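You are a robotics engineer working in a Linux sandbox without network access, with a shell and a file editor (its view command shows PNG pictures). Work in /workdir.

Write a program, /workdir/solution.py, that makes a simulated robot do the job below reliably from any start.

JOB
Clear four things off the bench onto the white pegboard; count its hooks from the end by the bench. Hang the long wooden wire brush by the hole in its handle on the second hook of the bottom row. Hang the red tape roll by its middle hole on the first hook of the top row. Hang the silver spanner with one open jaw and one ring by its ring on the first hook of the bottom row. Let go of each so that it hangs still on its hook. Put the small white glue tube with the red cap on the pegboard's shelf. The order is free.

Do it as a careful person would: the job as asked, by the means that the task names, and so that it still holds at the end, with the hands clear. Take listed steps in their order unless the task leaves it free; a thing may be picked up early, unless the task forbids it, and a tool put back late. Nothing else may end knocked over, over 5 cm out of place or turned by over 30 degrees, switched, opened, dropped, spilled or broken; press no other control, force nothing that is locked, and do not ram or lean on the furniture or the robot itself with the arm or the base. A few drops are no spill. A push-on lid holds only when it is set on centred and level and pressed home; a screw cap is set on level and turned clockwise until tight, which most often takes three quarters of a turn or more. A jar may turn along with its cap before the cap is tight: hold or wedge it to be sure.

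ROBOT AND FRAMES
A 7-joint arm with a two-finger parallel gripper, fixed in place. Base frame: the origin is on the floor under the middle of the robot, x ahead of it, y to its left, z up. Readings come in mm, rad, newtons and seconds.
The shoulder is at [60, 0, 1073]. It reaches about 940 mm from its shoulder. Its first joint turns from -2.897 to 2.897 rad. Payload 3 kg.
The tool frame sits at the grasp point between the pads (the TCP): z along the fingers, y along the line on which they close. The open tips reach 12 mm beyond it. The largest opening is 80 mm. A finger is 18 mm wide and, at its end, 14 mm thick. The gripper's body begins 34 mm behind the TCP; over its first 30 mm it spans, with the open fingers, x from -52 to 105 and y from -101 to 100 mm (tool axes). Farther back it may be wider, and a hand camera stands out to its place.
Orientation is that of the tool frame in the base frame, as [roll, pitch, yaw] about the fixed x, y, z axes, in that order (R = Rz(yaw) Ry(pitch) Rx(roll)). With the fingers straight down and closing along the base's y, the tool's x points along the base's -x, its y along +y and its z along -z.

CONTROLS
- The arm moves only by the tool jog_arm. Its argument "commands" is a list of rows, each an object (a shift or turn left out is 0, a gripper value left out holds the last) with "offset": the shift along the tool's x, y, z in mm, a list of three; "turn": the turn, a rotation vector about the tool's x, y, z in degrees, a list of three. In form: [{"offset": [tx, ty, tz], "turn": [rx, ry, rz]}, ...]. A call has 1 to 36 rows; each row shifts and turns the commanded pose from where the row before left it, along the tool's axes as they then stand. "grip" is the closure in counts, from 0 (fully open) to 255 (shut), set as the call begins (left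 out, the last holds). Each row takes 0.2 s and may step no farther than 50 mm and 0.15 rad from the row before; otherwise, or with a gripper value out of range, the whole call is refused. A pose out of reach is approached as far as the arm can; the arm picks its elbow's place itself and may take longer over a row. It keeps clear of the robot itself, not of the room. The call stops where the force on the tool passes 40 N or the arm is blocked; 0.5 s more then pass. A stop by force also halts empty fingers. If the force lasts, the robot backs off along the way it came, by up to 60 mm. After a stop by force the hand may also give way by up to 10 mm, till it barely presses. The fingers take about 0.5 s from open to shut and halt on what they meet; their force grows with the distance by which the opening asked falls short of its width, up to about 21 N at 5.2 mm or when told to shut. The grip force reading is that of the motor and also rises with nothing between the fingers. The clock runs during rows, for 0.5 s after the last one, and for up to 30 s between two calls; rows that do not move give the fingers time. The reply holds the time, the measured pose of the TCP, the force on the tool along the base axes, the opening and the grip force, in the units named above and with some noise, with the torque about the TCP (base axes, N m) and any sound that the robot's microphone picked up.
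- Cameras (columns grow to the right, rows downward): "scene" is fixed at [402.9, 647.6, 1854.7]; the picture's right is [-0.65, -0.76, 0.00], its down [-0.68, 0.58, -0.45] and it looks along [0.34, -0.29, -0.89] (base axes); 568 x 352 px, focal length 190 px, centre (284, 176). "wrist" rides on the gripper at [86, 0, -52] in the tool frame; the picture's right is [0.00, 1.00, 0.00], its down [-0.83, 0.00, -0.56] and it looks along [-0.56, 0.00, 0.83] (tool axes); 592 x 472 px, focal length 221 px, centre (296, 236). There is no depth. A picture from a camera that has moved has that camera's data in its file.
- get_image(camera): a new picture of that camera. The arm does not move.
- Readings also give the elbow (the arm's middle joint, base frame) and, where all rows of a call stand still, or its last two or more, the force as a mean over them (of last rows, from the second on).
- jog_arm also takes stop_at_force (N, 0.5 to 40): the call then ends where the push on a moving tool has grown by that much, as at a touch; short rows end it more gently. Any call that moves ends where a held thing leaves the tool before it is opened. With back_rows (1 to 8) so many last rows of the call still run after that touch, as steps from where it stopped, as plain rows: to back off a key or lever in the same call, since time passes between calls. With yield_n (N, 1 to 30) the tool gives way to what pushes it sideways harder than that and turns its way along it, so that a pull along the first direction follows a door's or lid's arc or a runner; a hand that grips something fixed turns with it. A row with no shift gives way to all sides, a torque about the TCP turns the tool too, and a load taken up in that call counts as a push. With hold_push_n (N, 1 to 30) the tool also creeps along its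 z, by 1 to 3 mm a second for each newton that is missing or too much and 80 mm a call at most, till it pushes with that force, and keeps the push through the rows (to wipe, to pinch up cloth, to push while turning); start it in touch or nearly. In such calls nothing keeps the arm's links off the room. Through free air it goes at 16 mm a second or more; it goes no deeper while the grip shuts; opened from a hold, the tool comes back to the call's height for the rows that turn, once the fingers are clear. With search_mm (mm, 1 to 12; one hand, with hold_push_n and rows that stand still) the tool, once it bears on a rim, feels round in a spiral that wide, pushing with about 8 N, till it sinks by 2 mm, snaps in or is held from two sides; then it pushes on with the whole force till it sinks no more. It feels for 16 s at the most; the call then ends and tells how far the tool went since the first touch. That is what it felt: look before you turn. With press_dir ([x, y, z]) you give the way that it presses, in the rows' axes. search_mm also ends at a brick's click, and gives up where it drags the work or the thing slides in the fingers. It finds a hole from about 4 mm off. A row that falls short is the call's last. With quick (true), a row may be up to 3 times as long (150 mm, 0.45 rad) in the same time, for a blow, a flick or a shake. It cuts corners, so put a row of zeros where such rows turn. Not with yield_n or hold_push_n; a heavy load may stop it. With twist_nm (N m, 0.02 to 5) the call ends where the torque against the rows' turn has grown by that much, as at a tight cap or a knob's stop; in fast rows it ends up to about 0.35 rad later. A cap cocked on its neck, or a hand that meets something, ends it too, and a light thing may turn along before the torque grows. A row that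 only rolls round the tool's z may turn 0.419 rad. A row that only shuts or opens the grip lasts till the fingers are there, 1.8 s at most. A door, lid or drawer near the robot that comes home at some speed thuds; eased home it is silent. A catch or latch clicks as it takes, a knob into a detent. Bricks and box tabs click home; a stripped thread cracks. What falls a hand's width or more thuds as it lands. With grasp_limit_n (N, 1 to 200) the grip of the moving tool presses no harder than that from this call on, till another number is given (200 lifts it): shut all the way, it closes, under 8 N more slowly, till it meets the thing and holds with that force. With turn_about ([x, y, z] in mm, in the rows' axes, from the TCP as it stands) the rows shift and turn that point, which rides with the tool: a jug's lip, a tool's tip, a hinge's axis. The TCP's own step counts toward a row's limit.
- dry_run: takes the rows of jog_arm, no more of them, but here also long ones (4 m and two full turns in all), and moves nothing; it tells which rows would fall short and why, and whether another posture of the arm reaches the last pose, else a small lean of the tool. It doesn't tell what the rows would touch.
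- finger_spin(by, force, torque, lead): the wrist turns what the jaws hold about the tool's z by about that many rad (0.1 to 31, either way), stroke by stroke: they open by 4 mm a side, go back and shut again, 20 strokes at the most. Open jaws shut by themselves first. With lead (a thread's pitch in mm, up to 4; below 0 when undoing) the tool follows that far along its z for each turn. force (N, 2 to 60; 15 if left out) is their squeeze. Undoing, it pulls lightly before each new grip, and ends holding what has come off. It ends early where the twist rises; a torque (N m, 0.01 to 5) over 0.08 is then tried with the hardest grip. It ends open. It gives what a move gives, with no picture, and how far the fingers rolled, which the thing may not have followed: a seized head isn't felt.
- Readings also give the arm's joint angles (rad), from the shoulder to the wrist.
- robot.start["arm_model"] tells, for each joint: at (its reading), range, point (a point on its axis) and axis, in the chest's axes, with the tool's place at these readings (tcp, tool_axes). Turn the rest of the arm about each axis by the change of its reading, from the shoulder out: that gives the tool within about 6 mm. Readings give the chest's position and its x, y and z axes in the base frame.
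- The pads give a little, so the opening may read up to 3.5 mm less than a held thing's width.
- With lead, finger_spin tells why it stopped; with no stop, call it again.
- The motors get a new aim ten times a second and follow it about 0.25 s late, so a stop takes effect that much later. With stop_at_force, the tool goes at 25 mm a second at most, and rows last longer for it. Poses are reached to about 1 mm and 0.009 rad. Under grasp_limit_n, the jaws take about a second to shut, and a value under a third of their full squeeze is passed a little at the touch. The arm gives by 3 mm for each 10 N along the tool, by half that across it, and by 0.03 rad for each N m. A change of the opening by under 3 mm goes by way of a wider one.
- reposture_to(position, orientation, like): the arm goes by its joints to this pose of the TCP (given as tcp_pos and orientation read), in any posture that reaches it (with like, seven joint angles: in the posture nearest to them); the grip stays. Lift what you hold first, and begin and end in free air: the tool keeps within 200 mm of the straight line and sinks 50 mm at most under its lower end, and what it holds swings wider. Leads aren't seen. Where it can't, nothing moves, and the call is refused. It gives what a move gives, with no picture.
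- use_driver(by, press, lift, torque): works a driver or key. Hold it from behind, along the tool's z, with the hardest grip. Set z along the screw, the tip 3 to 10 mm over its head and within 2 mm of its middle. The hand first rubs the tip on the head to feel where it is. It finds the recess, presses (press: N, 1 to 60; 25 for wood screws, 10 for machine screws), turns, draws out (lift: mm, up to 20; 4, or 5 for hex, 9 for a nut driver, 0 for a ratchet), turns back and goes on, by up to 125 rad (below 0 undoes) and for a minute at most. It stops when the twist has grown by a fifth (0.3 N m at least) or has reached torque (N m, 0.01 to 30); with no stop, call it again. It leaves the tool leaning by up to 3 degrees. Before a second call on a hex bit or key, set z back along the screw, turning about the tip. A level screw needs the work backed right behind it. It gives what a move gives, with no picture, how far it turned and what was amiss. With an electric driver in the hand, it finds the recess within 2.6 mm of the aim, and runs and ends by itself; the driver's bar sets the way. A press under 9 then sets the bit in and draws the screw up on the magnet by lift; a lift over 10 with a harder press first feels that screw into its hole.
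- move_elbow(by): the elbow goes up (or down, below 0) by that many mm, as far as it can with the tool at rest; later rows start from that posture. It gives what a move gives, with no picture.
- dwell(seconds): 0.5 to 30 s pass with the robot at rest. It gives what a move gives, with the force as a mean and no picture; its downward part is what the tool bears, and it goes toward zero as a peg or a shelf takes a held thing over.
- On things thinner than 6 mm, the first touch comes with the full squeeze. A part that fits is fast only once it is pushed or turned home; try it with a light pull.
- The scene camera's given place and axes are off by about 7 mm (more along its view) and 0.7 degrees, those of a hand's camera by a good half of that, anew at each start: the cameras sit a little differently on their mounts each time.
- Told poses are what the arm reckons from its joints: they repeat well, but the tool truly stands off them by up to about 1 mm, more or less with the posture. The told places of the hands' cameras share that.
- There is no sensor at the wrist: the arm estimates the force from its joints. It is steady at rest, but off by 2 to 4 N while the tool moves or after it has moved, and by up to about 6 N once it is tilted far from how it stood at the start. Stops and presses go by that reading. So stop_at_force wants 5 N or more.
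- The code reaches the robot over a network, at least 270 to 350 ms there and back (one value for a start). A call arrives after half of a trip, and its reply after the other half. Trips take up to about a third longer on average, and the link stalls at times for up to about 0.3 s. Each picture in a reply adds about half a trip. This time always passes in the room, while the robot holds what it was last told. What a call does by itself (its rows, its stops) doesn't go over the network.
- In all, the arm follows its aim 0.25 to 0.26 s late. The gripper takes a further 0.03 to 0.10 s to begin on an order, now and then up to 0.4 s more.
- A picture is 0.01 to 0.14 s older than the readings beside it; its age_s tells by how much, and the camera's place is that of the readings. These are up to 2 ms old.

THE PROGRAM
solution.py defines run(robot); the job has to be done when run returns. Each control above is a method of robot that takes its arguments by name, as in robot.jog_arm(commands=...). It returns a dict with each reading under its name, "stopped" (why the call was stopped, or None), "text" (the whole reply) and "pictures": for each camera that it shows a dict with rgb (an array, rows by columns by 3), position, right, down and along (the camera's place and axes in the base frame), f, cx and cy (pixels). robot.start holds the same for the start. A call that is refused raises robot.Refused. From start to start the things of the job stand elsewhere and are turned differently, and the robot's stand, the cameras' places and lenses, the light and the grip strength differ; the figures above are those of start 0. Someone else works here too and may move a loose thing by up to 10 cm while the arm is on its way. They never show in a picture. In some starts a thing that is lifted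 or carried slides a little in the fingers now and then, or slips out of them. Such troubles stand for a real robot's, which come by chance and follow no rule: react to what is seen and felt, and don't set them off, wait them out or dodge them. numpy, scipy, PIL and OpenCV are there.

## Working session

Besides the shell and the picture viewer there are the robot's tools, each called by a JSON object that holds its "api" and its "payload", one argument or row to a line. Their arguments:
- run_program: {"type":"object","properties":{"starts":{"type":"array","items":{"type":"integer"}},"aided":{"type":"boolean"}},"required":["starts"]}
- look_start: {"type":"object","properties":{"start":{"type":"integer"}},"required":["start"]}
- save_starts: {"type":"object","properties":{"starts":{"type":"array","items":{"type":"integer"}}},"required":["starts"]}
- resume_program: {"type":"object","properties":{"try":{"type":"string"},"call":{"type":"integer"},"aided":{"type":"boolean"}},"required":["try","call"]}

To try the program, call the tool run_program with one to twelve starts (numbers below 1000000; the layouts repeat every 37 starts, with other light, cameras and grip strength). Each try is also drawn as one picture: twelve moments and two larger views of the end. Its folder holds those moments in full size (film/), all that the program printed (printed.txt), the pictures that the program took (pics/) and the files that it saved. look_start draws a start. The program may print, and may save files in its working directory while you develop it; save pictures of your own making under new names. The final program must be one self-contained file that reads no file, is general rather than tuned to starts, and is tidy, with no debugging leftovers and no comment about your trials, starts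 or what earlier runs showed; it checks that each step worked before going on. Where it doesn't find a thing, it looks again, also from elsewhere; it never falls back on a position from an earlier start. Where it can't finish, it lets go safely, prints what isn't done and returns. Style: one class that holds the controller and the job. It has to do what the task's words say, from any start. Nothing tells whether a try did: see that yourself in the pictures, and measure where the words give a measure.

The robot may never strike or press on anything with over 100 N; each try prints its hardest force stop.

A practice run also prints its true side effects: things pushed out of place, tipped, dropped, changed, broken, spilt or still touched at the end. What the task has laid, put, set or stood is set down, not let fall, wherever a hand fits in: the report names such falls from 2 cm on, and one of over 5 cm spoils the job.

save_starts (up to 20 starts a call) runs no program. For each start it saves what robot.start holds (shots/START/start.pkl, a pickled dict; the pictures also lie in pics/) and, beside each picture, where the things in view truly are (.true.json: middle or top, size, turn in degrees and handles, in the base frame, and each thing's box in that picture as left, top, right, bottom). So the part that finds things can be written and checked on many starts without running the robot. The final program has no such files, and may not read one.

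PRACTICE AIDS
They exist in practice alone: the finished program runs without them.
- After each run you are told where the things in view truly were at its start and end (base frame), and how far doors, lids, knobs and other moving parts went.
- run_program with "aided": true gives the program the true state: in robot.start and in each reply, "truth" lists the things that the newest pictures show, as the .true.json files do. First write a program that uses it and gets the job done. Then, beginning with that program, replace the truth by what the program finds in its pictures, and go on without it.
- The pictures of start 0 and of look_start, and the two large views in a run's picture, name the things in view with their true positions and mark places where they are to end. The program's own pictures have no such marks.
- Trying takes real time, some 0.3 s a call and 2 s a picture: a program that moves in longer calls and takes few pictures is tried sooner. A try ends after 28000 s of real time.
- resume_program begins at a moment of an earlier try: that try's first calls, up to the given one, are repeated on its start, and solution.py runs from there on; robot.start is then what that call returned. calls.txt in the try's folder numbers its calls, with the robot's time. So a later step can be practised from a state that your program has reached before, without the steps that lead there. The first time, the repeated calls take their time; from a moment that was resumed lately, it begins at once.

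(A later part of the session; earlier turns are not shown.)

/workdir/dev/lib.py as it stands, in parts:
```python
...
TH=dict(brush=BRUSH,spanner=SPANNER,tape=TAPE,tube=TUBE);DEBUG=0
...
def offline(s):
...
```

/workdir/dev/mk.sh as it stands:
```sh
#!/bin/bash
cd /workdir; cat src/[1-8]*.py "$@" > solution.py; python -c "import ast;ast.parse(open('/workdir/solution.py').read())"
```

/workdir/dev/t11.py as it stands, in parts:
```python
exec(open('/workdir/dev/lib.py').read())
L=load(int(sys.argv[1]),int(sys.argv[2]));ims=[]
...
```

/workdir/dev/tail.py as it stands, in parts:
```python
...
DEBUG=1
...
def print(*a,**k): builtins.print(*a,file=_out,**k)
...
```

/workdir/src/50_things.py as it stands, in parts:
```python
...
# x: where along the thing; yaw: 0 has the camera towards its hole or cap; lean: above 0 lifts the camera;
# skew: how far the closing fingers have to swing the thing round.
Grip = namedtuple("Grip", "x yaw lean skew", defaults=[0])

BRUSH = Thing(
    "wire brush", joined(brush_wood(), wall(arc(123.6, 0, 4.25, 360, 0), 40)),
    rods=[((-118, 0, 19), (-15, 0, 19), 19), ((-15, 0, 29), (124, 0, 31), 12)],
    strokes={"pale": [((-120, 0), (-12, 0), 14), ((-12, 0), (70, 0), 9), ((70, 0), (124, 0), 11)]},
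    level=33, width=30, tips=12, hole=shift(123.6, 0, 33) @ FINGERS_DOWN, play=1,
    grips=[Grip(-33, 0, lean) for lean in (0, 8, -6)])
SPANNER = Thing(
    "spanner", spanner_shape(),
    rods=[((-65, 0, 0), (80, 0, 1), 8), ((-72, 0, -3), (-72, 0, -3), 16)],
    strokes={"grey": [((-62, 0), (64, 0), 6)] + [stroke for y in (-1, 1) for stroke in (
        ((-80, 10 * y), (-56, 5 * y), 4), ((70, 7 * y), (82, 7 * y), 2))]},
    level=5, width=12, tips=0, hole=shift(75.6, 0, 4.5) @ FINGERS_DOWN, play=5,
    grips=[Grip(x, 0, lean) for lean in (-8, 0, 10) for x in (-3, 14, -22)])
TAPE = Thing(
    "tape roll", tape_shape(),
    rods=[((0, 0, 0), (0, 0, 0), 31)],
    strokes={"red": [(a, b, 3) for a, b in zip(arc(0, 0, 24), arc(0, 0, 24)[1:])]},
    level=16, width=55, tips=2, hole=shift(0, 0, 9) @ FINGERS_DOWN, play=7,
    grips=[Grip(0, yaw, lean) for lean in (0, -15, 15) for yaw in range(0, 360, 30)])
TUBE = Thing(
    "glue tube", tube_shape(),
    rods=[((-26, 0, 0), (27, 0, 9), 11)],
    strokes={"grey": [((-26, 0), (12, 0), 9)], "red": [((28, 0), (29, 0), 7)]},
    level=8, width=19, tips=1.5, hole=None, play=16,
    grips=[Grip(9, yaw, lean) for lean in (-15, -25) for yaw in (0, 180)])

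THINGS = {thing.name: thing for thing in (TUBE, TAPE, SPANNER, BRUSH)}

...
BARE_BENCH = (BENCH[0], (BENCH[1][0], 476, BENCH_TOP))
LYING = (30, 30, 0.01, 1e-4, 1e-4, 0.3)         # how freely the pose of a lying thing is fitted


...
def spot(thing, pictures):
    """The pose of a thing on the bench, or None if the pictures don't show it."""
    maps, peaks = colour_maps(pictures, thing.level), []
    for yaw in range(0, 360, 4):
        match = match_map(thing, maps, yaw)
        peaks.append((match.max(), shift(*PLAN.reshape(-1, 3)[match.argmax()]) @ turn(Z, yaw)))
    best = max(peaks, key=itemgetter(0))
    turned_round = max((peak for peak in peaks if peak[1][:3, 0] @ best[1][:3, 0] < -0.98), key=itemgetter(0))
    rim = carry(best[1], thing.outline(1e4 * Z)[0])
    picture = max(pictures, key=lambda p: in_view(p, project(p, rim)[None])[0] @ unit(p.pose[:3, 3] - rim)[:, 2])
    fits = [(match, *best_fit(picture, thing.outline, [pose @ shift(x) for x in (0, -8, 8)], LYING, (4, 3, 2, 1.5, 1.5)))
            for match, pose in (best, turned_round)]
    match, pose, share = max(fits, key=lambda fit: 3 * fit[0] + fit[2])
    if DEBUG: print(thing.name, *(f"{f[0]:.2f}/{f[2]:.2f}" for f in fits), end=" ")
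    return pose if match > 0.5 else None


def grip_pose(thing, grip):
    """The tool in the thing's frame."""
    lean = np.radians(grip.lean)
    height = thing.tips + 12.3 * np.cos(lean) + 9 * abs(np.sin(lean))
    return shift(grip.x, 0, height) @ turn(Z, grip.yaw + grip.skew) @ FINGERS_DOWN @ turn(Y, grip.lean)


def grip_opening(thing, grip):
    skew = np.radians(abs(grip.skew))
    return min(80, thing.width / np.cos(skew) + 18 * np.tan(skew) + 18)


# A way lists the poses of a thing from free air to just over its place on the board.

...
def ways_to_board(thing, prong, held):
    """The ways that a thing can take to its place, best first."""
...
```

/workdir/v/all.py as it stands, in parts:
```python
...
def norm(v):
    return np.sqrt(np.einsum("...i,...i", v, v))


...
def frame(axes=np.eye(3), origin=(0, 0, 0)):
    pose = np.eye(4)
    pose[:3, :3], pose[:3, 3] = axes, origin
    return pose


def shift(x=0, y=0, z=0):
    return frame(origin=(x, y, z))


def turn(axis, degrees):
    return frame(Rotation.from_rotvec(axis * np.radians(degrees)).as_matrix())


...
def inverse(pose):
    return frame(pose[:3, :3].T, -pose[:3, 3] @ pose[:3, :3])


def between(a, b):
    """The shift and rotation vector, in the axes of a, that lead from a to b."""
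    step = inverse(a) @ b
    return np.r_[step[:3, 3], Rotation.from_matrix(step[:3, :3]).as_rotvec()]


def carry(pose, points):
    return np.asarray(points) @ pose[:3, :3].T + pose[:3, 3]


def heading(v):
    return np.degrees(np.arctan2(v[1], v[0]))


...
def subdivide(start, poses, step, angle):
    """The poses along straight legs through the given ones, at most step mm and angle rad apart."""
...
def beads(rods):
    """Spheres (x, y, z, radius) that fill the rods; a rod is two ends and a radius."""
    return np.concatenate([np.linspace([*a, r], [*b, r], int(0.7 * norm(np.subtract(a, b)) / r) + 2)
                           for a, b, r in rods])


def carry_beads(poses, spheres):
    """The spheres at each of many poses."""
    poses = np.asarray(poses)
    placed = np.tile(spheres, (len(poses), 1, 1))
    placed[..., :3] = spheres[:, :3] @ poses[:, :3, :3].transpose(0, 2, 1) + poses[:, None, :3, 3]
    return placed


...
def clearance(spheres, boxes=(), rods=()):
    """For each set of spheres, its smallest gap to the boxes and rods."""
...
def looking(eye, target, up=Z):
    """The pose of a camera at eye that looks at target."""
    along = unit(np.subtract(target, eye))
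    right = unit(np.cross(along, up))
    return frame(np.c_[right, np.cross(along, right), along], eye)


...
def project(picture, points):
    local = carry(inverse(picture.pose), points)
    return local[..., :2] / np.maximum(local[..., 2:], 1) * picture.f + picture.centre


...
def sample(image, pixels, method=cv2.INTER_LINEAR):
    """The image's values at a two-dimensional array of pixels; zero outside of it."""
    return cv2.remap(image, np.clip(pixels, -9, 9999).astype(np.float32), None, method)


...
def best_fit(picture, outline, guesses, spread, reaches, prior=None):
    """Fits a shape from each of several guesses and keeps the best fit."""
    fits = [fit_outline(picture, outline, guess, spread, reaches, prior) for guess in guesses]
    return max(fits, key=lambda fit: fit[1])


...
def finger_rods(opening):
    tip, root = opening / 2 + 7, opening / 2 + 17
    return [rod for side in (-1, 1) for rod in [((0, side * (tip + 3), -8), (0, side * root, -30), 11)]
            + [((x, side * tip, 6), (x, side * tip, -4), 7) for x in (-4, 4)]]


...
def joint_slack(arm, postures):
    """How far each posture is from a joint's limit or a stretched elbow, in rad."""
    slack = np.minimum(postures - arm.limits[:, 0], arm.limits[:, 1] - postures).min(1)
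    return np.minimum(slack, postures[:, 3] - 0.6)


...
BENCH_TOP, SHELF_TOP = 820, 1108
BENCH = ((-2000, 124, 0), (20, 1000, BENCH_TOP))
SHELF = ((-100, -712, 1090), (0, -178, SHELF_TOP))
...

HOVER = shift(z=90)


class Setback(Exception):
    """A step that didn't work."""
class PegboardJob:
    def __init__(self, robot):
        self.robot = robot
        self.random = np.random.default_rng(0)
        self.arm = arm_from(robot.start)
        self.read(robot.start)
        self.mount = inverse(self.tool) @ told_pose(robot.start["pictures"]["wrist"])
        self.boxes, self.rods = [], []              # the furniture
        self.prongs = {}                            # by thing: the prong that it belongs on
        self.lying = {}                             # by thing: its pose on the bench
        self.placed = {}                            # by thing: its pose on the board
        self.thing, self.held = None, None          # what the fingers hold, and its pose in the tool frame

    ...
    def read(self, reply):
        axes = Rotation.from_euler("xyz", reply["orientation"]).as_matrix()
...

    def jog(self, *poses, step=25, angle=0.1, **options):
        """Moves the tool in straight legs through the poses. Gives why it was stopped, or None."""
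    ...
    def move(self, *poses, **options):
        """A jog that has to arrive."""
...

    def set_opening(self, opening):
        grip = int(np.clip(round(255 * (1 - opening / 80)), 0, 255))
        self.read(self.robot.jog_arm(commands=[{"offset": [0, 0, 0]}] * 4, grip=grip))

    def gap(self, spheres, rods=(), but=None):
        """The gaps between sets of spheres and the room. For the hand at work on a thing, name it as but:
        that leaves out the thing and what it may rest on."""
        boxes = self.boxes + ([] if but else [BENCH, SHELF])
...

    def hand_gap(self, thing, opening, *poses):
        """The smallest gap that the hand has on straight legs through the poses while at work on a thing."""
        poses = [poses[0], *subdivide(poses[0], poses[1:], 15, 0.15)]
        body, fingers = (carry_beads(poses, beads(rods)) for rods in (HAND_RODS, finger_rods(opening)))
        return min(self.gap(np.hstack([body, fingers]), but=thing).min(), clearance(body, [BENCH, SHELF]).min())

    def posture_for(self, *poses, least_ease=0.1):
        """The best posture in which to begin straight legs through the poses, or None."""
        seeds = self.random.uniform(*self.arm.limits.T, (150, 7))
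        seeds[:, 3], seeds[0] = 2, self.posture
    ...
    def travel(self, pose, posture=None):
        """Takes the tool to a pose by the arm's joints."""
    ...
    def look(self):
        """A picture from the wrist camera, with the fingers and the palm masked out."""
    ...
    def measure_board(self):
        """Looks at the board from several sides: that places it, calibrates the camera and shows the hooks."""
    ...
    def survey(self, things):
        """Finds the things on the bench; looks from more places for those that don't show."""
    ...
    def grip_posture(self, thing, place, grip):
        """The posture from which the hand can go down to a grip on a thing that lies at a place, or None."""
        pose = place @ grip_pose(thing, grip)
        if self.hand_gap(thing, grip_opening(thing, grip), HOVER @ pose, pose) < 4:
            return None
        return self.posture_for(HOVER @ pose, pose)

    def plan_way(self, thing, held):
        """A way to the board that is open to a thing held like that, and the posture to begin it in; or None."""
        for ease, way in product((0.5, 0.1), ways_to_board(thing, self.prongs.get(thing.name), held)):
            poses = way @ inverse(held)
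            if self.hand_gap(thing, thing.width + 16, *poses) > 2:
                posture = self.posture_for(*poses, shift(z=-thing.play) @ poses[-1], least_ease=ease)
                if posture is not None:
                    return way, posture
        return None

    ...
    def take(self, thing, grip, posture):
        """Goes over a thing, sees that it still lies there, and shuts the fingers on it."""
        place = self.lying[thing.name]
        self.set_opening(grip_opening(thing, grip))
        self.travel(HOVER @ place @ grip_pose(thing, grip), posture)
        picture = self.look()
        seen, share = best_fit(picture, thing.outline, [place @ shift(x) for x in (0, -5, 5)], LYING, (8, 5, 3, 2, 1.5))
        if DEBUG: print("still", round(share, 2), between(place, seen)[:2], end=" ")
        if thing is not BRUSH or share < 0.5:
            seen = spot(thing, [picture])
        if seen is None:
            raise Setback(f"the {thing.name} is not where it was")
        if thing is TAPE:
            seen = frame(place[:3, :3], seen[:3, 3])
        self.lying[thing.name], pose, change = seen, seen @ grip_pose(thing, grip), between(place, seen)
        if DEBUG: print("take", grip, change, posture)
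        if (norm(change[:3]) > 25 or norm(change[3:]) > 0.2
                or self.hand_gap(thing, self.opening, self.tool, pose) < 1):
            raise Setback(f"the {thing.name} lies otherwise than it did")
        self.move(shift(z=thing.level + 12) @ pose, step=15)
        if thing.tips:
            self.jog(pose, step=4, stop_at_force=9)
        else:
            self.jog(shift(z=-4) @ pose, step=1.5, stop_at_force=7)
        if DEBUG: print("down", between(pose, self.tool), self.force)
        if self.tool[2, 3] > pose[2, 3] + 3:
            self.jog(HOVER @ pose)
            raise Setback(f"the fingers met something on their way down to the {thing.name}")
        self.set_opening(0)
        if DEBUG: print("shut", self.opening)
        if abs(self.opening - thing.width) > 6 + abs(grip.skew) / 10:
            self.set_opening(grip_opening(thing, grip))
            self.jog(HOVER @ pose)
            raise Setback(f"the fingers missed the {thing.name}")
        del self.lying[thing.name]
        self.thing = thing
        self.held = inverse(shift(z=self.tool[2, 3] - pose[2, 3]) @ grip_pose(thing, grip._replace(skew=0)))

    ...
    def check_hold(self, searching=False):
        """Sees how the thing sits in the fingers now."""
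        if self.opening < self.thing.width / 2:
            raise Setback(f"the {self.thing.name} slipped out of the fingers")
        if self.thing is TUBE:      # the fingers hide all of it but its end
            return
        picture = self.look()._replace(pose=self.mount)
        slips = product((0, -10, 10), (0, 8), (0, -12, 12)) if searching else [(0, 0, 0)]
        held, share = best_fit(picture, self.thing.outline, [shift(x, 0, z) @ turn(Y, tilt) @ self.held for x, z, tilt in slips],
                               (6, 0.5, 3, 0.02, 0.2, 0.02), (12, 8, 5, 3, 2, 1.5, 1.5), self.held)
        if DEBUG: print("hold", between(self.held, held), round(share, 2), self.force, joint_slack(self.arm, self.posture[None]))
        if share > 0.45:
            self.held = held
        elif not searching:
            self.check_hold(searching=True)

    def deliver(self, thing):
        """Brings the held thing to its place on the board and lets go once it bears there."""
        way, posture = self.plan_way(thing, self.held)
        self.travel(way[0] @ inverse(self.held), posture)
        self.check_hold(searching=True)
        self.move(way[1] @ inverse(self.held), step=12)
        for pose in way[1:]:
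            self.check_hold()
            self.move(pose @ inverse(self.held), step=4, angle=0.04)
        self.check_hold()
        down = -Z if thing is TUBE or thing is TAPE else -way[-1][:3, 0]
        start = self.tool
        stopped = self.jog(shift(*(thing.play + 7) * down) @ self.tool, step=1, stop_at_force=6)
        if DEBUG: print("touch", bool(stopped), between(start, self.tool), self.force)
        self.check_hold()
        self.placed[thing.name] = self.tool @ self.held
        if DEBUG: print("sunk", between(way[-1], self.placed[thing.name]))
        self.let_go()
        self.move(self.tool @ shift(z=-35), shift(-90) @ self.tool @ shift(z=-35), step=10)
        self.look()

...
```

View /workdir/v/a.png

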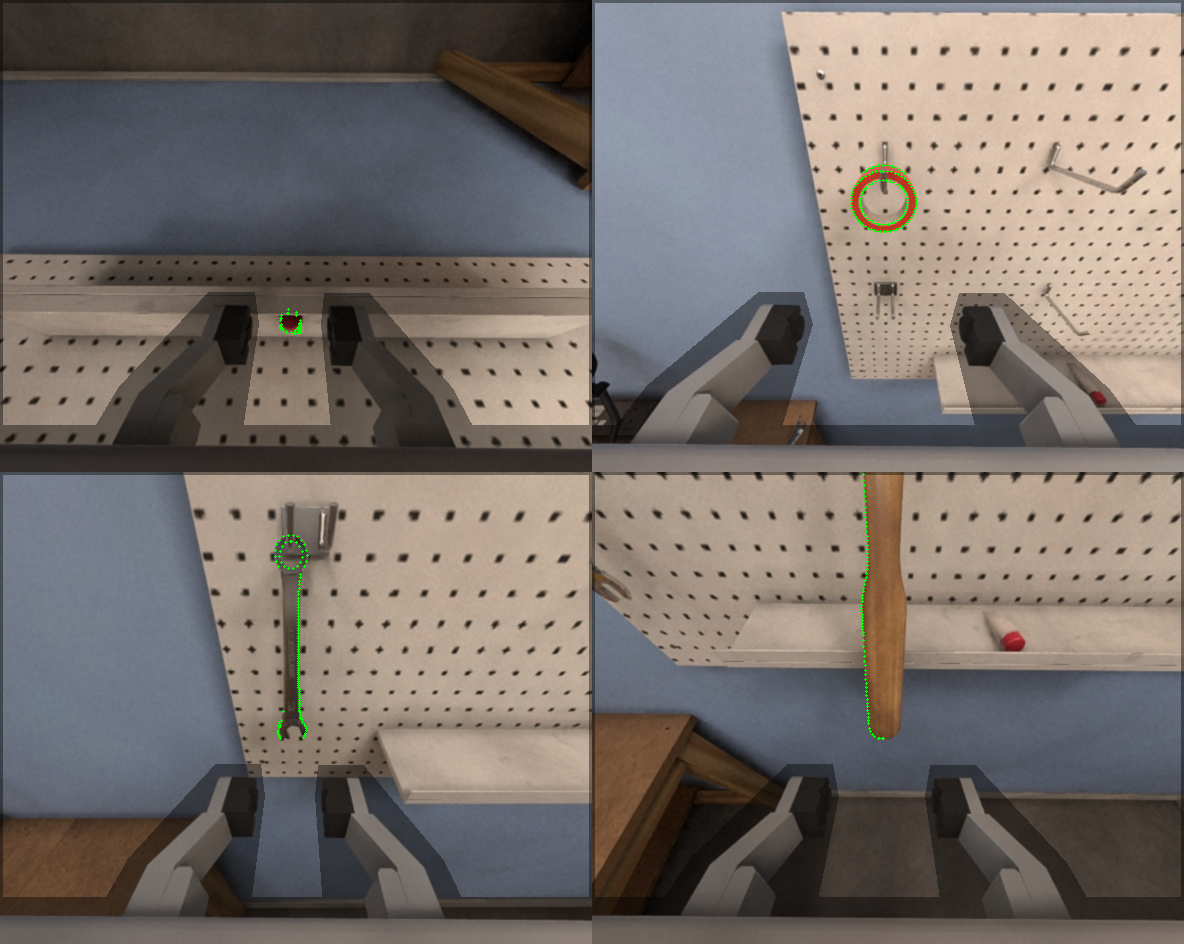

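```bash
cd /workdir && cp -r src /tmp/src_v1 && python - <<'E'
s=open('src/50_things.py').read()
s=s.replace('''# skew: how far the closing fingers have to swing the thing round.
Grip = namedtuple("Grip", "x yaw lean skew", defaults=[0])''','''# skew: how far the closing fingers have to swing the thing round; deep: they reach down past the bench's edge.
Grip = namedtuple("Grip", "x yaw lean skew deep", defaults=[0, False])''')
s=s.replace('''grips=[Grip(x, 0, lean) for lean in (-8, 0, 10) for x in (-3, 14, -22)])''','''grips=[Grip(x, 0, lean, deep=True) for lean in (-12, 0, -25) for x in (22, 27, 32, 38)])''')
s=s.replace("hole=None, play=16","hole=frame(), play=16")
s=s.replace('''    height = thing.tips + 12.3 * np.cos(lean) + 9 * abs(np.sin(lean))''','''    height = 2 if grip.deep else thing.tips + 12.3 * np.cos(lean) + 9 * abs(np.sin(lean))''')
s=s.replace('''# A way lists the poses''','''def sliding_grips(thing):
    """All grips that will do to slide a thing over the bench, best first."""
    middle, length = (-8, 80) if thing is SPANNER else (thing.grips[0].x, beads(thing.rods)[:, 0].max())
    grips = {Grip(middle + x * length, yaw, lean, skew) for x, yaw, lean, skew in product(
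        (0, -0.25, 0.25, -0.45, 0.5, 0.75), {grip.yaw for grip in thing.grips} | {180}, (0, -15, -28, 20, 35),
        (0,) if thing is TAPE else (0, -25, 25, -42, 42, -55, 55))}
    return sorted(grips, key=lambda grip: (abs(grip.x - middle) / 3 + abs(grip.lean) / 2 + abs(grip.skew), grip))


def open_places(place):
    """Places in the open middle of the bench, the ones nearest to a given pose first."""
    places = [shift(x, y, BENCH_TOP) @ turn(Z, heading(place[:3, 0]) + yaw)
              for x, y, yaw in product(range(-640, -150, 60), range(190, 400, 50), range(-150, 181, 30))]
    return nearest_first(places, place)


def edge_places(place):
    """Places at which the spanner's ring end juts out over the bench's edge, while its weight stays on the bench."""
    return nearest_first([shift(x, BENCH[0][1] + 13, BENCH_TOP) @ turn(Z, -90) for x in range(-620, -190, 60)], place)


def nearest_first(places, place):
    return sorted(places, key=lambda other: norm(between(place, other) * (1, 1, 1, 80, 80, 80)))


# A way lists the poses''')
open('src/50_things.py','w').write(s)

s=open('src/60_control.py').read()
s=s.replace('''        return min(self.gap(np.hstack([body, fingers]), but=thing).min(), clearance(body, [BENCH, SHELF]).min())
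''','''        return min(self.gap(np.hstack([body, fingers]), but=thing).min(), clearance(body, [BENCH, SHELF]).min())

    def thing_gaps(self, thing, places):
        return self.gap(carry_beads(places, beads(thing.rods)), but=thing)
''')
s=s.replace('''    def set_opening(self, opening):
        grip = int(np.clip(round(255 * (1 - opening / 80)), 0, 255))
        self.read(self.robot.jog_arm(commands=[{"offset": [0, 0, 0]}] * 4, grip=grip))
''','''    def set_opening(self, opening):
        grip = int(np.clip(round(255 * (1 - opening / 80)), 0, 255))
        self.read(self.robot.jog_arm(commands=[{"offset": [0, 0, 0]}] * 4, grip=grip))

    def holding(self):
        return self.thing is not None and self.opening > self.thing.width / 4
''')
open('src/60_control.py','w').write(s)
E
cat > src/70_job.py <<'E'

    # ------------------------------------------------------------ planning

    def grip_posture(self, thing, place, grip):
        """The posture from which the hand can go down to a grip on a thing that lies at a place, or None."""
        pose, opening = place @ grip_pose(thing, grip), grip_opening(thing, grip)
        if grip.deep and clearance(carry_beads([pose], beads(finger_rods(opening))), [BENCH])[0] < 1:
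            return None
        if self.hand_gap(thing, opening, HOVER @ pose, pose) < 4:
            return None
        return self.posture_for(HOVER @ pose, pose)

    def plan_way(self, thing, held):
        """A way to the board that is open to a thing held like that, and the posture to begin it in; or None."""
        for ease, way in product((0.5, 0.1), ways_to_board(thing, self.prongs.get(thing.name), held)):
            poses = way @ inverse(held)
            if self.hand_gap(thing, thing.width + 16, *poses) > 2:
                posture = self.posture_for(*poses, shift(z=-thing.play) @ poses[-1], least_ease=ease)
                if posture is not None:
                    return way, posture
        return None

    def final_grip(self, thing, place):
        """A grip in which a thing can be taken from a place and brought to the board, and its posture; or None."""
        def crampedness(grip):
            return max(0, 15 - self.hand_gap(thing, grip_opening(thing, grip), place @ grip_pose(thing, grip))) // 6

        for grip in sorted(thing.grips, key=crampedness):
            posture = self.grip_posture(thing, place, grip)
            if posture is not None and self.plan_way(thing, inverse(grip_pose(thing, grip))):
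                return grip, posture
        return None

    def free_places(self, thing, near):
        """The places where a thing would lie wholly on the bench and clear of the others."""
        return (place for place in open_places(near) if self.thing_gaps(thing, [place])[0] > 25
                and carry(place, beads(thing.rods)[:, :3])[:, 1].min() > BENCH[0][1])

    def plan_slide(self, thing):
        """For a thing that can't be taken as it lies: a grip, its posture and a path to a better place; or None."""
        place = self.lying[thing.name]
        if thing is SPANNER:
            goals = (goal for goal in edge_places(place)
                     if self.thing_gaps(thing, [goal])[0] > 25 and self.final_grip(thing, goal))
        else:
            goals = (goal for goal in self.free_places(thing, place)
                     if all(self.final_grip(thing, goal @ turn(Z, slack)) for slack in (-12, 12)))
        goals = list(islice(goals, 4))
        grips = (grip for grip in sliding_grips(thing) if self.grip_posture(thing, place, grip) is not None)
        for grip in islice(grips, 12):
            tool = grip_pose(thing, grip._replace(skew=0))
            swung = place @ grip_pose(thing, grip) @ inverse(tool)
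            for goal, unturned in product(goals, (0, 0.5, 1)):
                inside = shift(y=max(0, 190 - goal[1, 3])) @ goal
                legs = [shift(*unturned * (inside - swung)[:3, 3]) @ swung, inside, goal]
                path = [swung, *subdivide(swung, legs, 10, 0.08)]
                gaps = self.thing_gaps(thing, [place, *path])
                if gaps.min() > min(4, gaps[:2].min() - 1) and self.hand_gap(thing, thing.width, *path @ tool) > 3:
                    posture = self.posture_for(HOVER @ swung @ tool, *path[::2] @ tool, HOVER @ goal @ tool)
                    if posture is not None and gaps[1] > -8:
                        return grip, posture, path
        return None

    # ------------------------------------------------------------ on the bench

    def take(self, thing, grip, posture):
        """Goes over a thing, sees that it still lies there, and shuts the fingers on it."""
        place = self.lying[thing.name]
        self.set_opening(grip_opening(thing, grip))
        self.travel(HOVER @ place @ grip_pose(thing, grip), posture)
        picture = self.look()
        seen, share = best_fit(picture, thing.outline, [place @ shift(x) for x in (0, -5, 5)], LYING, (8, 5, 3, 2, 1.5))
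        if DEBUG: print("still", round(share, 2), between(place, seen)[:2], end=" ")
        if thing is not BRUSH or share < 0.5:
            seen = spot(thing, [picture])
        if seen is None:
            raise Setback(f"the {thing.name} is not where it was")
        if thing is TAPE:
            seen = frame(place[:3, :3], seen[:3, 3])
        self.lying[thing.name], pose, change = seen, seen @ grip_pose(thing, grip), between(place, seen)
        if DEBUG: print("take", np.array(grip), change[[0, 1, 5]], posture)
        if (norm(change[:3]) > 25 or norm(change[3:]) > 0.2
                or self.hand_gap(thing, self.opening, self.tool, pose) < 1):
            raise Setback(f"the {thing.name} lies otherwise than it did")
        self.move(shift(z=thing.level + 20) @ pose, step=15)
        if thing.tips or grip.deep:
            self.jog(pose, step=4, stop_at_force=9)
        else:
            self.jog(shift(z=-4) @ pose, step=2, stop_at_force=7)
            self.jog(shift(z=-1.5) @ self.tool)
        if DEBUG: print("down", between(pose, self.tool)[:3], self.force, end=" ")
        if self.tool[2, 3] > pose[2, 3] + 3:
            raise Setback(f"the fingers met something on their way down to the {thing.name}")
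        self.set_opening(0)
        if DEBUG: print("shut", self.opening)
        if abs(self.opening - thing.width) > 6 + abs(grip.skew) / 10:
            self.set_opening(grip_opening(thing, grip))
            raise Setback(f"the fingers missed the {thing.name}")
        del self.lying[thing.name]
        self.thing = thing
        self.held = inverse(shift(z=self.tool[2, 3] - pose[2, 3]) @ grip_pose(thing, grip._replace(skew=0)))

    def let_go(self):
        self.set_opening(self.opening + 16)
        self.thing = None

    def set_down(self, place):
        self.jog(shift(z=-3) @ place @ inverse(self.held), step=2, stop_at_force=7)
        self.let_go()
        self.move(HOVER @ self.tool, step=15)

    def slide(self, path):
        self.move(*shift(z=5) @ path @ inverse(self.held))
        self.set_down(path[-1])

    def put_back(self):
        """Lays what the fingers hold on a free part of the bench."""
        for place in islice(self.free_places(self.thing, shift(-400, 260, BENCH_TOP)), 100):
            pose = place @ inverse(self.held)
            posture = self.posture_for(HOVER @ pose, pose)
            if posture is not None and self.hand_gap(self.thing, self.opening + 16, HOVER @ pose, pose) > 2:
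                self.travel(HOVER @ pose, posture)
                self.set_down(place)
                return
        raise Setback(f"there is no room to lay the {self.thing.name} down")

    # ------------------------------------------------------------ at the board

    def check_hold(self, searching=False):
        """Sees how the thing sits in the fingers now."""
        if not self.holding():
            raise Setback(f"the {self.thing.name} slipped out of the fingers")
        if self.thing is TUBE:      # the fingers hide all of it but its end
            return
        picture = self.look()._replace(pose=self.mount)
        slips = product((0, -10, 10), (0, 8), (0, -12, 12)) if searching else [(0, 0, 0)]
        guesses = [shift(x, 0, z) @ turn(Y, tilt) @ self.held for x, z, tilt in slips]
        held, share = best_fit(picture, self.thing.outline, guesses, GRIPPED, (12, 8, 5, 3, 2, 1.5, 1.5), self.held)
        if DEBUG: print("hold", between(self.held, held), round(share, 2), self.force, joint_slack(self.arm, self.posture[None]), end=" ")
        if share > 0.45:
            self.held = held
        elif searching:
            raise Setback(f"the {self.thing.name} sits badly in the fingers")
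        else:
            self.check_hold(searching=True)

    def hole_offset(self, place):
        """How far the held thing's hole is from where it would be at a place."""
        return (self.tool @ self.held @ self.thing.hole - place @ self.thing.hole)[:3, 3]

    def follow(self, way, trail):
        """Leads the held thing along a way and lowers it. Tells whether it bears there; notes its steps in trail."""
        thing = self.thing
        for place, step, allowed in [(way[1], 12, np.inf)] + [(place, 4, 5) for place in way[1:]]:
            trail.append(self.tool)
            if self.hand_gap(thing, self.opening, self.tool, place @ inverse(self.held)) < -2:
                return False
            self.jog(place @ inverse(self.held), step=step, angle=step / 100)
            self.check_hold()
            if DEBUG: print("lag", self.hole_offset(place))
            if norm(self.hole_offset(place)) > allowed:
                return False
        trail.append(self.tool)
        down = -Z if thing is TUBE or thing is TAPE else -way[-1][:3, 0]
        self.jog(shift(*(thing.play + 7) * down) @ self.tool, step=1, stop_at_force=6)
        self.check_hold()
        if DEBUG: print("sunk", thing.name, self.hole_offset(way[-1]) @ down - thing.play)
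        return abs(self.hole_offset(way[-1]) @ down - thing.play) < 4.5

    def deliver(self, thing):
        """Brings the held thing to its place on the board and lets go once it bears there."""
        for nudge in NUDGES:
            plan = self.plan_way(thing, self.held)
            if plan is None:
                break
            way, posture, trail = *plan, []
            self.travel(way[0] @ inverse(self.held), posture)
            self.check_hold(searching=True)
            try:
                if self.follow(nudge @ way, trail):
                    self.placed[thing.name] = self.tool @ self.held
                    self.let_go()
                    return
            finally:
                if self.holding():
                    self.jog(*reversed(trail), step=4, angle=0.04)
                else:
                    self.jog(self.tool @ shift(z=-35), shift(-90) @ self.tool @ shift(z=-35), step=10)
        raise Setback(f"the {thing.name} would not go onto its place")

    def shows_on_board(self, thing, place):
        """Whether a new picture shows a thing at its place on the board."""
        picture = self.look()
        if thing is TUBE:
            shelf = np.stack(np.meshgrid(np.arange(-95, 0), place[1, 3] + np.arange(-80, 80), SHELF_TOP + 12), -1)
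            shade = np.log(sample(picture.rgb, project(picture, shelf[:, :, 0])) + 10)
            if DEBUG: print("red", (shade[..., 0] - shade[..., 1] > 0.7).sum())
            return (shade[..., 0] - shade[..., 1] > 0.7).sum() > 60
        seen, share = best_fit(picture, thing.outline, [place], HANGING, (12, 8, 5, 3, 2, 1.5, 1.5))
        if DEBUG: print("shows", thing.name, round(share, 2), between(place, seen))
        return share > 0.5

    def confirm(self, thing):
        """Sees that a thing stays where it was let go; looks from more places if it doesn't show."""
        place = self.placed[thing.name]
        if self.shows_on_board(thing, place):
            return
        for offset, up in (((-190, 0, 150), Z), ((-190, 90, 110), -Z), ((-200, -70, 130), Z)):
            with suppress(Setback):
                self.travel(looking(place[:3, 3] + offset, place[:3, 3], up) @ inverse(self.mount))
                if self.shows_on_board(thing, place):
                    return
        del self.placed[thing.name]
        raise Setback(f"the {thing.name} did not stay on the board")

    # ------------------------------------------------------------ the job

    def left_over(self):
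        return [thing for thing in THINGS.values() if thing.name not in self.placed]

    def next_step(self):
        """Clears one thing away, or else slides one to where it can be taken. Tells whether there was one."""
        self.survey(self.left_over())
        things = sorted((THINGS[name] for name in self.lying), key=lambda thing: self.tries[thing.name] // 3)
        for thing in things:
            if plan := self.final_grip(thing, self.lying[thing.name]):
                self.tries[thing.name] += 1
                self.take(thing, *plan)
                self.move(HOVER @ self.tool, step=12)
                self.deliver(thing)
                self.confirm(thing)
                return True
        for thing in things:
            if plan := self.plan_slide(thing):
                grip, posture, path = plan
                self.tries[thing.name] += 1
                self.take(thing, grip, posture)
                self.slide(path)
                return True
        return False

    def recover(self):
        """Gets the hand off the bench and empty."""
        self.read(self.robot.dwell(seconds=1))
        if self.tool[2, 3] < BENCH_TOP + 70:
            self.jog(HOVER @ self.tool, step=15)
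        if self.holding():
            self.put_back()
        self.thing = None

    def run(self):
        self.measure_board()
        for _ in range(16):
            try:
                if self.thing:
                    self.recover()
                if not self.left_over() or not self.next_step():
                    break
            except Setback as setback:
                print(f"Setback: {setback}")
                with suppress(Setback):
                    self.recover()
        for thing in self.left_over():
            print(f"Not done: the {thing.name} is not on the pegboard.")
E
python - <<'E'
s=open('/workdir/src/50_things.py').read()
s=s.replace('''LYING = (30, 30, 0.01, 1e-4, 1e-4, 0.3)         # how freely the pose of a lying thing is fitted
''','''# How freely the pose of a thing is fitted.
LYING, GRIPPED, HANGING = (30, 30, 0.01, 1e-4, 1e-4, 0.3), (6, 0.5, 3, 0.02, 0.2, 0.02), (8, 8, 8, 0.2, 0.2, 0.2)
''')
s=s.replace("(TUBE, TAPE, SPANNER, BRUSH)}","(TUBE, TAPE, BRUSH, SPANNER)}")
s=s.replace("return pose if match > 0.5 else None","return pose if match > 0.3 and match + share > 0.95 else None")
open('/workdir/src/50_things.py','w').write(s)
s=open('/workdir/src/60_control.py').read()
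s=s.replace('''HOVER = shift(z=90)
''','''HOVER = shift(z=90)
NUDGES = [shift(), shift(), shift(-2, 0, -1), shift(2, 0, 1), shift(y=2), shift(y=-2)]      # of a way, try by try
''')
s=s.replace('''        self.thing, self.held = None, None ''','''        self.tries = dict.fromkeys(THINGS, 0)       # by thing: how often the hand went for it
        self.thing, self.held = None, None ''')
open('/workdir/src/60_control.py','w').write(s)
E
cat > dev/t9.py <<'E'
exec(open('/workdir/dev/lib.py').read())
import time
for s in eval(sys.argv[1]):
    j=offline(s);o=f'{s:2}';t=time.time()
    for n in ('tube','tape','brush','spanner'):
        th=TH[n]
        if len(sys.argv)<3 or n in sys.argv[2]:
          g=j.final_grip(th,j.lying[th.name])
          if not g:
            r=j.plan_slide(th);o+=f' | SLIDE {np.round(r[0])} {r[2][-1][:2,3]} {len(r[2])}' if r else ' | NONE'
            if r: g=j.final_grip(th,r[2][-1])
          if g:
            g=g[0];h=inverse(grip_pose(th,g));w=j.plan_way(th,h)
            k=[np.allclose(a[-1],w[0][-1]) for a in ways_to_board(th,j.prongs.get(th.name),h)].index(True) if w else None
            o+=f' | {g.x:3} {g.yaw:3} {g.lean:3} w{k}'
        del j.lying[th.name]
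    print(o,round(time.time()-t),flush=True)
E
(python dev/t9.py 'range(0,18)' spanner > /tmp/a.txt 2>&1 & python dev/t9.py 'range(18,37)' spanner > /tmp/b.txt 2>&1; wait; cat /tmp/a.txt /tmp/b.txt)
```

```text
 0 | SLIDE [-8  0  0  0  0] [-200.  137.] 44 |  27   0 -12 w0 2
 1 | SLIDE [-8  0  0  0  0] [-200.  137.] 34 |  27   0 -12 w0 2
 2 | SLIDE [-44. 180. -15.   0.   0.] [-200.  137.] 37 |  27   0 -12 w0 2
 3 | SLIDE [-8  0  0  0  0] [-260.  137.] 28 |  27   0 -12 w0 2
 4 | SLIDE [-8  0  0  0  0] [-260.  137.] 43 |  27   0 -12 w0 2
 5 | NONE 41
 6 | SLIDE [ 52.   0. -28.   0.   0.] [-200.  137.] 28 |  27   0 -12 w0 2
 7 | SLIDE [-44.   0.   0.   0.   0.] [-200.  137.] 40 |  27   0 -12 w0 2
 8 | SLIDE [-8  0  0  0  0] [-200.  137.] 18 |  27   0 -12 w0 2
 9 | SLIDE [ 52.   0. -15.   0.   0.] [-200.  137.] 29 |  27   0 -12 w0 1
10 | SLIDE [-8  0  0  0  0] [-260.  137.] 20 |  27   0 -12 w0 1
11 | SLIDE [32.  0.  0.  0.  0.] [-200.  137.] 36 |  27   0 -12 w0 1
12 | SLIDE [-28. 180. -28.   0.   0.] [-200.  137.] 60 |  27   0 -12 w0 2
13 | SLIDE [-28.   0.   0.   0.   0.] [-320.  137.] 39 |  27   0 -12 w0 1
14 | SLIDE [-8  0  0  0  0] [-200.  137.] 32 |  27   0 -12 w0 1
15 | SLIDE [ -8 180   0   0   0] [-200.  137.] 31 |  27   0 -12 w0 1
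16 | SLIDE [-8  0  0  0  0] [-200.  137.] 14 |  27   0 -12 w0 1
17 | SLIDE [-8  0  0  0  0] [-200.  137.] 22 |  27   0 -12 w0 1
18 | SLIDE [-28.   0.   0.   0.   0.] [-200.  137.] 20 |  27   0 -12 w0 2
19 | SLIDE [-8  0  0  0  0] [-260.  137.] 26 |  27   0 -12 w0 2
20 | SLIDE [ -8   0 -28   0   0] [-200.  137.] 26 |  27   0 -12 w0 2
21 | SLIDE [-8  0  0  0  0] [-200.  137.] 29 |  27   0 -12 w0 2
22 | SLIDE [-8  0  0  0  0] [-200.  137.] 30 |  27   0 -12 w0 2
23 | SLIDE [-8  0 20  0  0] [-200.  137.] 25 |  27   0 -12 w0 4
24 | NONE 14
25 | SLIDE [-8  0  0  0  0] [-260.  137.] 29 |  27   0 -12 w0 2
26 | SLIDE [-8  0  0  0  0] [-200.  137.] 46 |  27   0 -12 w0 1
27 | SLIDE [-8  0  0  0  0] [-200.  137.] 16 |  27   0 -12 w0 1
28 | SLIDE [ -8   0 -15   0   0] [-200.  137.] 28 |  27   0 -12 w0 1
29 | SLIDE [-44.   0. -15.   0.   0.] [-200.  137.] 23 |  27   0 -12 w0 2
30 | SLIDE [-8  0  0  0  0] [-200.  137.] 20 |  27   0 -12 w0 2
31 | SLIDE [-28. 180. -15.   0.   0.] [-200.  137.] 42 |  27   0 -12 w0 2
32 | SLIDE [-8  0  0  0  0] [-200.  137.] 20 |  27   0 -12 w0 2
33 | SLIDE [ -8 180  20   0   0] [-320.  137.] 37 |  27   0 -12 w0 3
34 | SLIDE [32.  0.  0.  0.  0.] [-200.  137.] 26 |  27   0 -12 w0 2
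35 | SLIDE [ 52.   0. -15.   0.   0.] [-260.  137.] 27 |  27   0 -12 w0 2
36 | SLIDE [-8  0  0  0  0] [-320.  137.] 29 |  27   0 -12 w0 2
```

```bash
cd /workdir && dev/mk.sh dev/tail.py
```

```text
(no output)
```

{"api": "run_program", "payload": {
  "starts": [0,2,6,12,26,27],
  "aided": true
}}

```text
start 0: the program ran to its end; ended at 809 s after 451 calls; force stops 0; side effects: none; picture: runs/018_start0/film.png
truly, at the start (base frame, mm): wire brush middle [77.0, 452.0, 840.0], turned 63.0 degrees; bottom second pegboard hook top [709.0, -136.0, 1303.0], turned -90.0 degrees; insulating tape roll middle [438.0, 548.0, 829.0], turned -101.0 degrees; top left pegboard hook top [703.0, 118.0, 1507.0], turned -90.0 degrees; spanner middle [662.0, 496.0, 824.0], turned -72.0 degrees; bottom left pegboard hook top [726.0, 118.0, 1302.0], turned -90.0 degrees; glue tube middle [220.0, 580.0, 826.0], turned -80.0 degrees; pegboard shelf top [710.0, -250.0, 1108.0], turned -90.0 degrees
truly, at the end (base frame, mm): wire brush middle [661.0, -136.0, 1181.0], turned -180.0 degrees; bottom second pegboard hook top [709.0, -136.0, 1303.0], turned -90.0 degrees; insulating tape roll middle [696.0, 118.0, 1489.0], turned 68.0 degrees; top left pegboard hook top [703.0, 118.0, 1507.0], turned -90.0 degrees; spanner middle [559.0, 330.0, 822.0], turned 90.0 degrees; bottom left pegboard hook top [726.0, 118.0, 1302.0], turned -90.0 degrees; glue tube middle [717.0, -255.0, 1114.0], turned 180.0 degrees; pegboard shelf top [710.0, -250.0, 1108.0], turned -90.0 degrees; socket adapter middle [519.0, 702.0, 825.0], turned -124.0 degrees
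truly, parts that move: magnifier lens turns from 0 (shut) to 55 (open) degrees: 0 at the start, 0 to 0 on the way, 0 at the end; lamp switch turns from -13 (shut) to 13 (open) degrees: -13 at the start, -13 to -13 on the way, -13 at the end

start 2: the program ran to its end; ended at 1033 s after 570 calls; force stops 0; side effects: none; picture: runs/018_start2/film.png
truly, at the start (base frame, mm): wire brush middle [200.0, 628.0, 840.0], turned -78.0 degrees; bottom second pegboard hook top [659.0, -86.0, 1303.0], turned -90.0 degrees; insulating tape roll middle [456.0, 613.0, 829.0], turned -179.0 degrees; top left pegboard hook top [653.0, 168.0, 1507.0], turned -90.0 degrees; spanner middle [591.0, 631.0, 824.0], turned -139.0 degrees; bottom left pegboard hook top [676.0, 168.0, 1302.0], turned -90.0 degrees; glue tube middle [373.0, 615.0, 826.0], turned -11.0 degrees; pegboard shelf top [660.0, -200.0, 1108.0], turned -90.0 degrees
truly, at the end (base frame, mm): wire brush middle [611.0, -86.0, 1181.0], turned -180.0 degrees; bottom second pegboard hook top [659.0, -86.0, 1303.0], turned -90.0 degrees; insulating tape roll middle [646.0, 169.0, 1489.0], turned -86.0 degrees; top left pegboard hook top [653.0, 168.0, 1507.0], turned -90.0 degrees; spanner middle [509.0, 382.0, 822.0], turned 92.0 degrees; bottom left pegboard hook top [676.0, 168.0, 1302.0], turned -90.0 degrees; glue tube middle [674.0, -205.0, 1114.0], turned -180.0 degrees; pegboard shelf top [660.0, -200.0, 1108.0], turned -90.0 degrees; socket adapter middle [469.0, 752.0, 825.0], turned -124.0 degrees
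truly, parts that move: magnifier lens turns from 0 (shut) to 55 (open) degrees: 0 at the start, 0 to 0 on the way, 0 at the end

start 6: the program ran to its end; ended at 1881 s after 1166 calls; force stops 8, the hardest at 50 N; side effects: wire brush on the floor; picture: runs/018_start6/film.png
truly, at the start (base frame, mm): wire brush middle [159.0, 525.0, 840.0], turned 70.0 degrees; bottom second pegboard hook top [659.0, -36.0, 1303.0], turned -90.0 degrees; insulating tape roll middle [470.0, 606.0, 829.0], turned 21.0 degrees; top left pegboard hook top [653.0, 218.0, 1507.0], turned -90.0 degrees; spanner middle [673.0, 592.0, 824.0], turned 56.0 degrees; bottom left pegboard hook top [676.0, 218.0, 1302.0], turned -90.0 degrees; glue tube middle [267.0, 629.0, 826.0], turned -53.0 degrees; pegboard shelf top [660.0, -150.0, 1108.0], turned -90.0 degrees
truly, at the end (base frame, mm): wire brush middle [538.0, 471.0, 20.0], turned 132.0 degrees; bottom second pegboard hook top [659.0, -36.0, 1303.0], turned -90.0 degrees; insulating tape roll middle [645.0, 218.0, 1489.0], turned 85.0 degrees; top left pegboard hook top [653.0, 218.0, 1507.0], turned -90.0 degrees; spanner middle [509.0, 430.0, 822.0], turned 91.0 degrees; bottom left pegboard hook top [676.0, 218.0, 1302.0], turned -90.0 degrees; glue tube middle [659.0, -156.0, 1114.0], turned 180.0 degrees; pegboard shelf top [660.0, -150.0, 1108.0], turned -90.0 degrees; socket adapter middle [469.0, 802.0, 825.0], turned -124.0 degrees
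truly, parts that move: magnifier lens turns from 0 (shut) to 55 (open) degrees: 0 at the start, 0 to 0 on the way, 0 at the end; throttle knob turns from 0 (shut) to 230 (open) degrees: 0 at the start, 0 to 0 on the way, 0 at the end

start 12: the program ran to its end; ended at 702 s after 380 calls; force stops 0; side effects: none; picture: runs/018_start12/film.png
truly, at the start (base frame, mm): wire brush middle [246.0, 485.0, 840.0], turned -122.0 degrees; bottom second pegboard hook top [709.0, -86.0, 1303.0], turned -90.0 degrees; insulating tape roll middle [510.0, 556.0, 829.0], turned -179.0 degrees; top left pegboard hook top [703.0, 168.0, 1507.0], turned -90.0 degrees; spanner middle [616.0, 618.0, 824.0], turned -60.0 degrees; bottom left pegboard hook top [726.0, 168.0, 1302.0], turned -90.0 degrees; glue tube middle [394.0, 570.0, 826.0], turned 132.0 degrees; pegboard shelf top [710.0, -200.0, 1108.0], turned -90.0 degrees
truly, at the end (base frame, mm): wire brush middle [661.0, -85.0, 1181.0], turned 178.0 degrees; bottom second pegboard hook top [709.0, -86.0, 1303.0], turned -90.0 degrees; insulating tape roll middle [695.0, 168.0, 1489.0], turned 93.0 degrees; top left pegboard hook top [703.0, 168.0, 1507.0], turned -90.0 degrees; spanner middle [499.0, 381.0, 822.0], turned 91.0 degrees; bottom left pegboard hook top [726.0, 168.0, 1302.0], turned -90.0 degrees; glue tube middle [717.0, -205.0, 1114.0], turned 179.0 degrees; pegboard shelf top [710.0, -200.0, 1108.0], turned -90.0 degrees; socket adapter middle [519.0, 752.0, 825.0], turned -124.0 degrees
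truly, parts that move: magnifier lens turns from 0 (shut) to 55 (open) degrees: 0 at the start, 0 to 0 on the way, 0 at the end

start 26: the program ran to its end; ended at 619 s after 353 calls; force stops 0; side effects: none; picture: runs/018_start26/film.png
truly, at the start (base frame, mm): wire brush middle [33.0, 428.0, 840.0], turned 28.0 degrees; bottom second pegboard hook top [509.0, -86.0, 1303.0], turned -90.0 degrees; insulating tape roll middle [388.0, 644.0, 829.0], turned -3.0 degrees; top left pegboard hook top [503.0, 168.0, 1507.0], turned -90.0 degrees; spanner middle [460.0, 528.0, 824.0], turned -80.0 degrees; bottom left pegboard hook top [526.0, 168.0, 1302.0], turned -90.0 degrees; glue tube middle [239.0, 388.0, 826.0], turned 160.0 degrees; pegboard shelf top [510.0, -200.0, 1108.0], turned -90.0 degrees
truly, at the end (base frame, mm): wire brush middle [460.0, -85.0, 1181.0], turned -179.0 degrees; bottom second pegboard hook top [509.0, -86.0, 1303.0], turned -90.0 degrees; insulating tape roll middle [486.0, 515.0, 832.0], turned 37.0 degrees; top left pegboard hook top [503.0, 168.0, 1507.0], turned -90.0 degrees; spanner middle [460.0, 528.0, 824.0], turned -80.0 degrees; bottom left pegboard hook top [526.0, 168.0, 1302.0], turned -90.0 degrees; glue tube middle [514.0, -206.0, 1114.0], turned 180.0 degrees

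start 27: the program ran to its end; ended at 3645 s after 2200 calls; force stops 0; side effects: none; picture: runs/018_start27/film.png
truly, at the start (base frame, mm): wire brush middle [442.0, 284.0, 840.0], turned -110.0 degrees; bottom second pegboard hook top [476.0, -597.0, 1303.0], turned -135.0 degrees; insulating tape roll middle [808.0, 70.0, 829.0], turned 160.0 degrees; top left pegboard hook top [651.0, -413.0, 1507.0], turned -135.0 degrees; spanner middle [808.0, -144.0, 824.0], turned 10.0 degrees; bottom left pegboard hook top [668.0, -430.0, 1302.0], turned -135.0 degrees; glue tube middle [648.0, 177.0, 826.0], turned 49.0 degrees; pegboard shelf top [396.0, -679.0, 1108.0], turned -135.0 degrees
truly, at the end (base frame, mm): wire brush middle [634.0, 50.0, 840.0], turned 135.0 degrees; bottom second pegboard hook top [476.0, -597.0, 1303.0], turned -135.0 degrees; insulating tape roll middle [647.0, -408.0, 1489.0], turned -131.0 degrees; top left pegboard hook top [651.0, -413.0, 1507.0], turned -135.0 degrees; spanner middle [808.0, -144.0, 824.0], turned 10.0 degrees; bottom left pegboard hook top [668.0, -430.0, 1302.0], turned -135.0 degrees; glue tube middle [389.0, -681.0, 1114.0], turned 136.0 degrees; pegboard shelf top [396.0, -679.0, 1108.0], turned -135.0 degrees; throttle connector middle [701.0, 368.0, 825.0], turned -23.0 degrees; charge connector middle [744.0, 371.0, 826.0], turned 0.0 degrees; wire name flag middle [717.0, 404.0, 827.0], turned -22.0 degrees; red charge wire middle [730.0, 417.0, 828.0]; black charge wire middle [735.0, 418.0, 829.0]; double-sided tape roll middle [952.0, 183.0, 828.0], turned -45.0 degrees; black throttle wire middle [718.0, 432.0, 833.0]; red throttle wire middle [720.0, 432.0, 835.0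]
truly, parts that move: magnifier lens turns from 0 (shut) to 55 (open) degrees: 0 at the start, 0 to 0 on the way, 0 at the end; throttle knob turns from 0 (shut) to 230 (open) degrees: 0 at the start, 0 to 0 on the way, 0 at the end; power lock switch turns from -13 (shut) to 13 (open) degrees: -13 at the start, -13 to -13 on the way, -13 at the end
```

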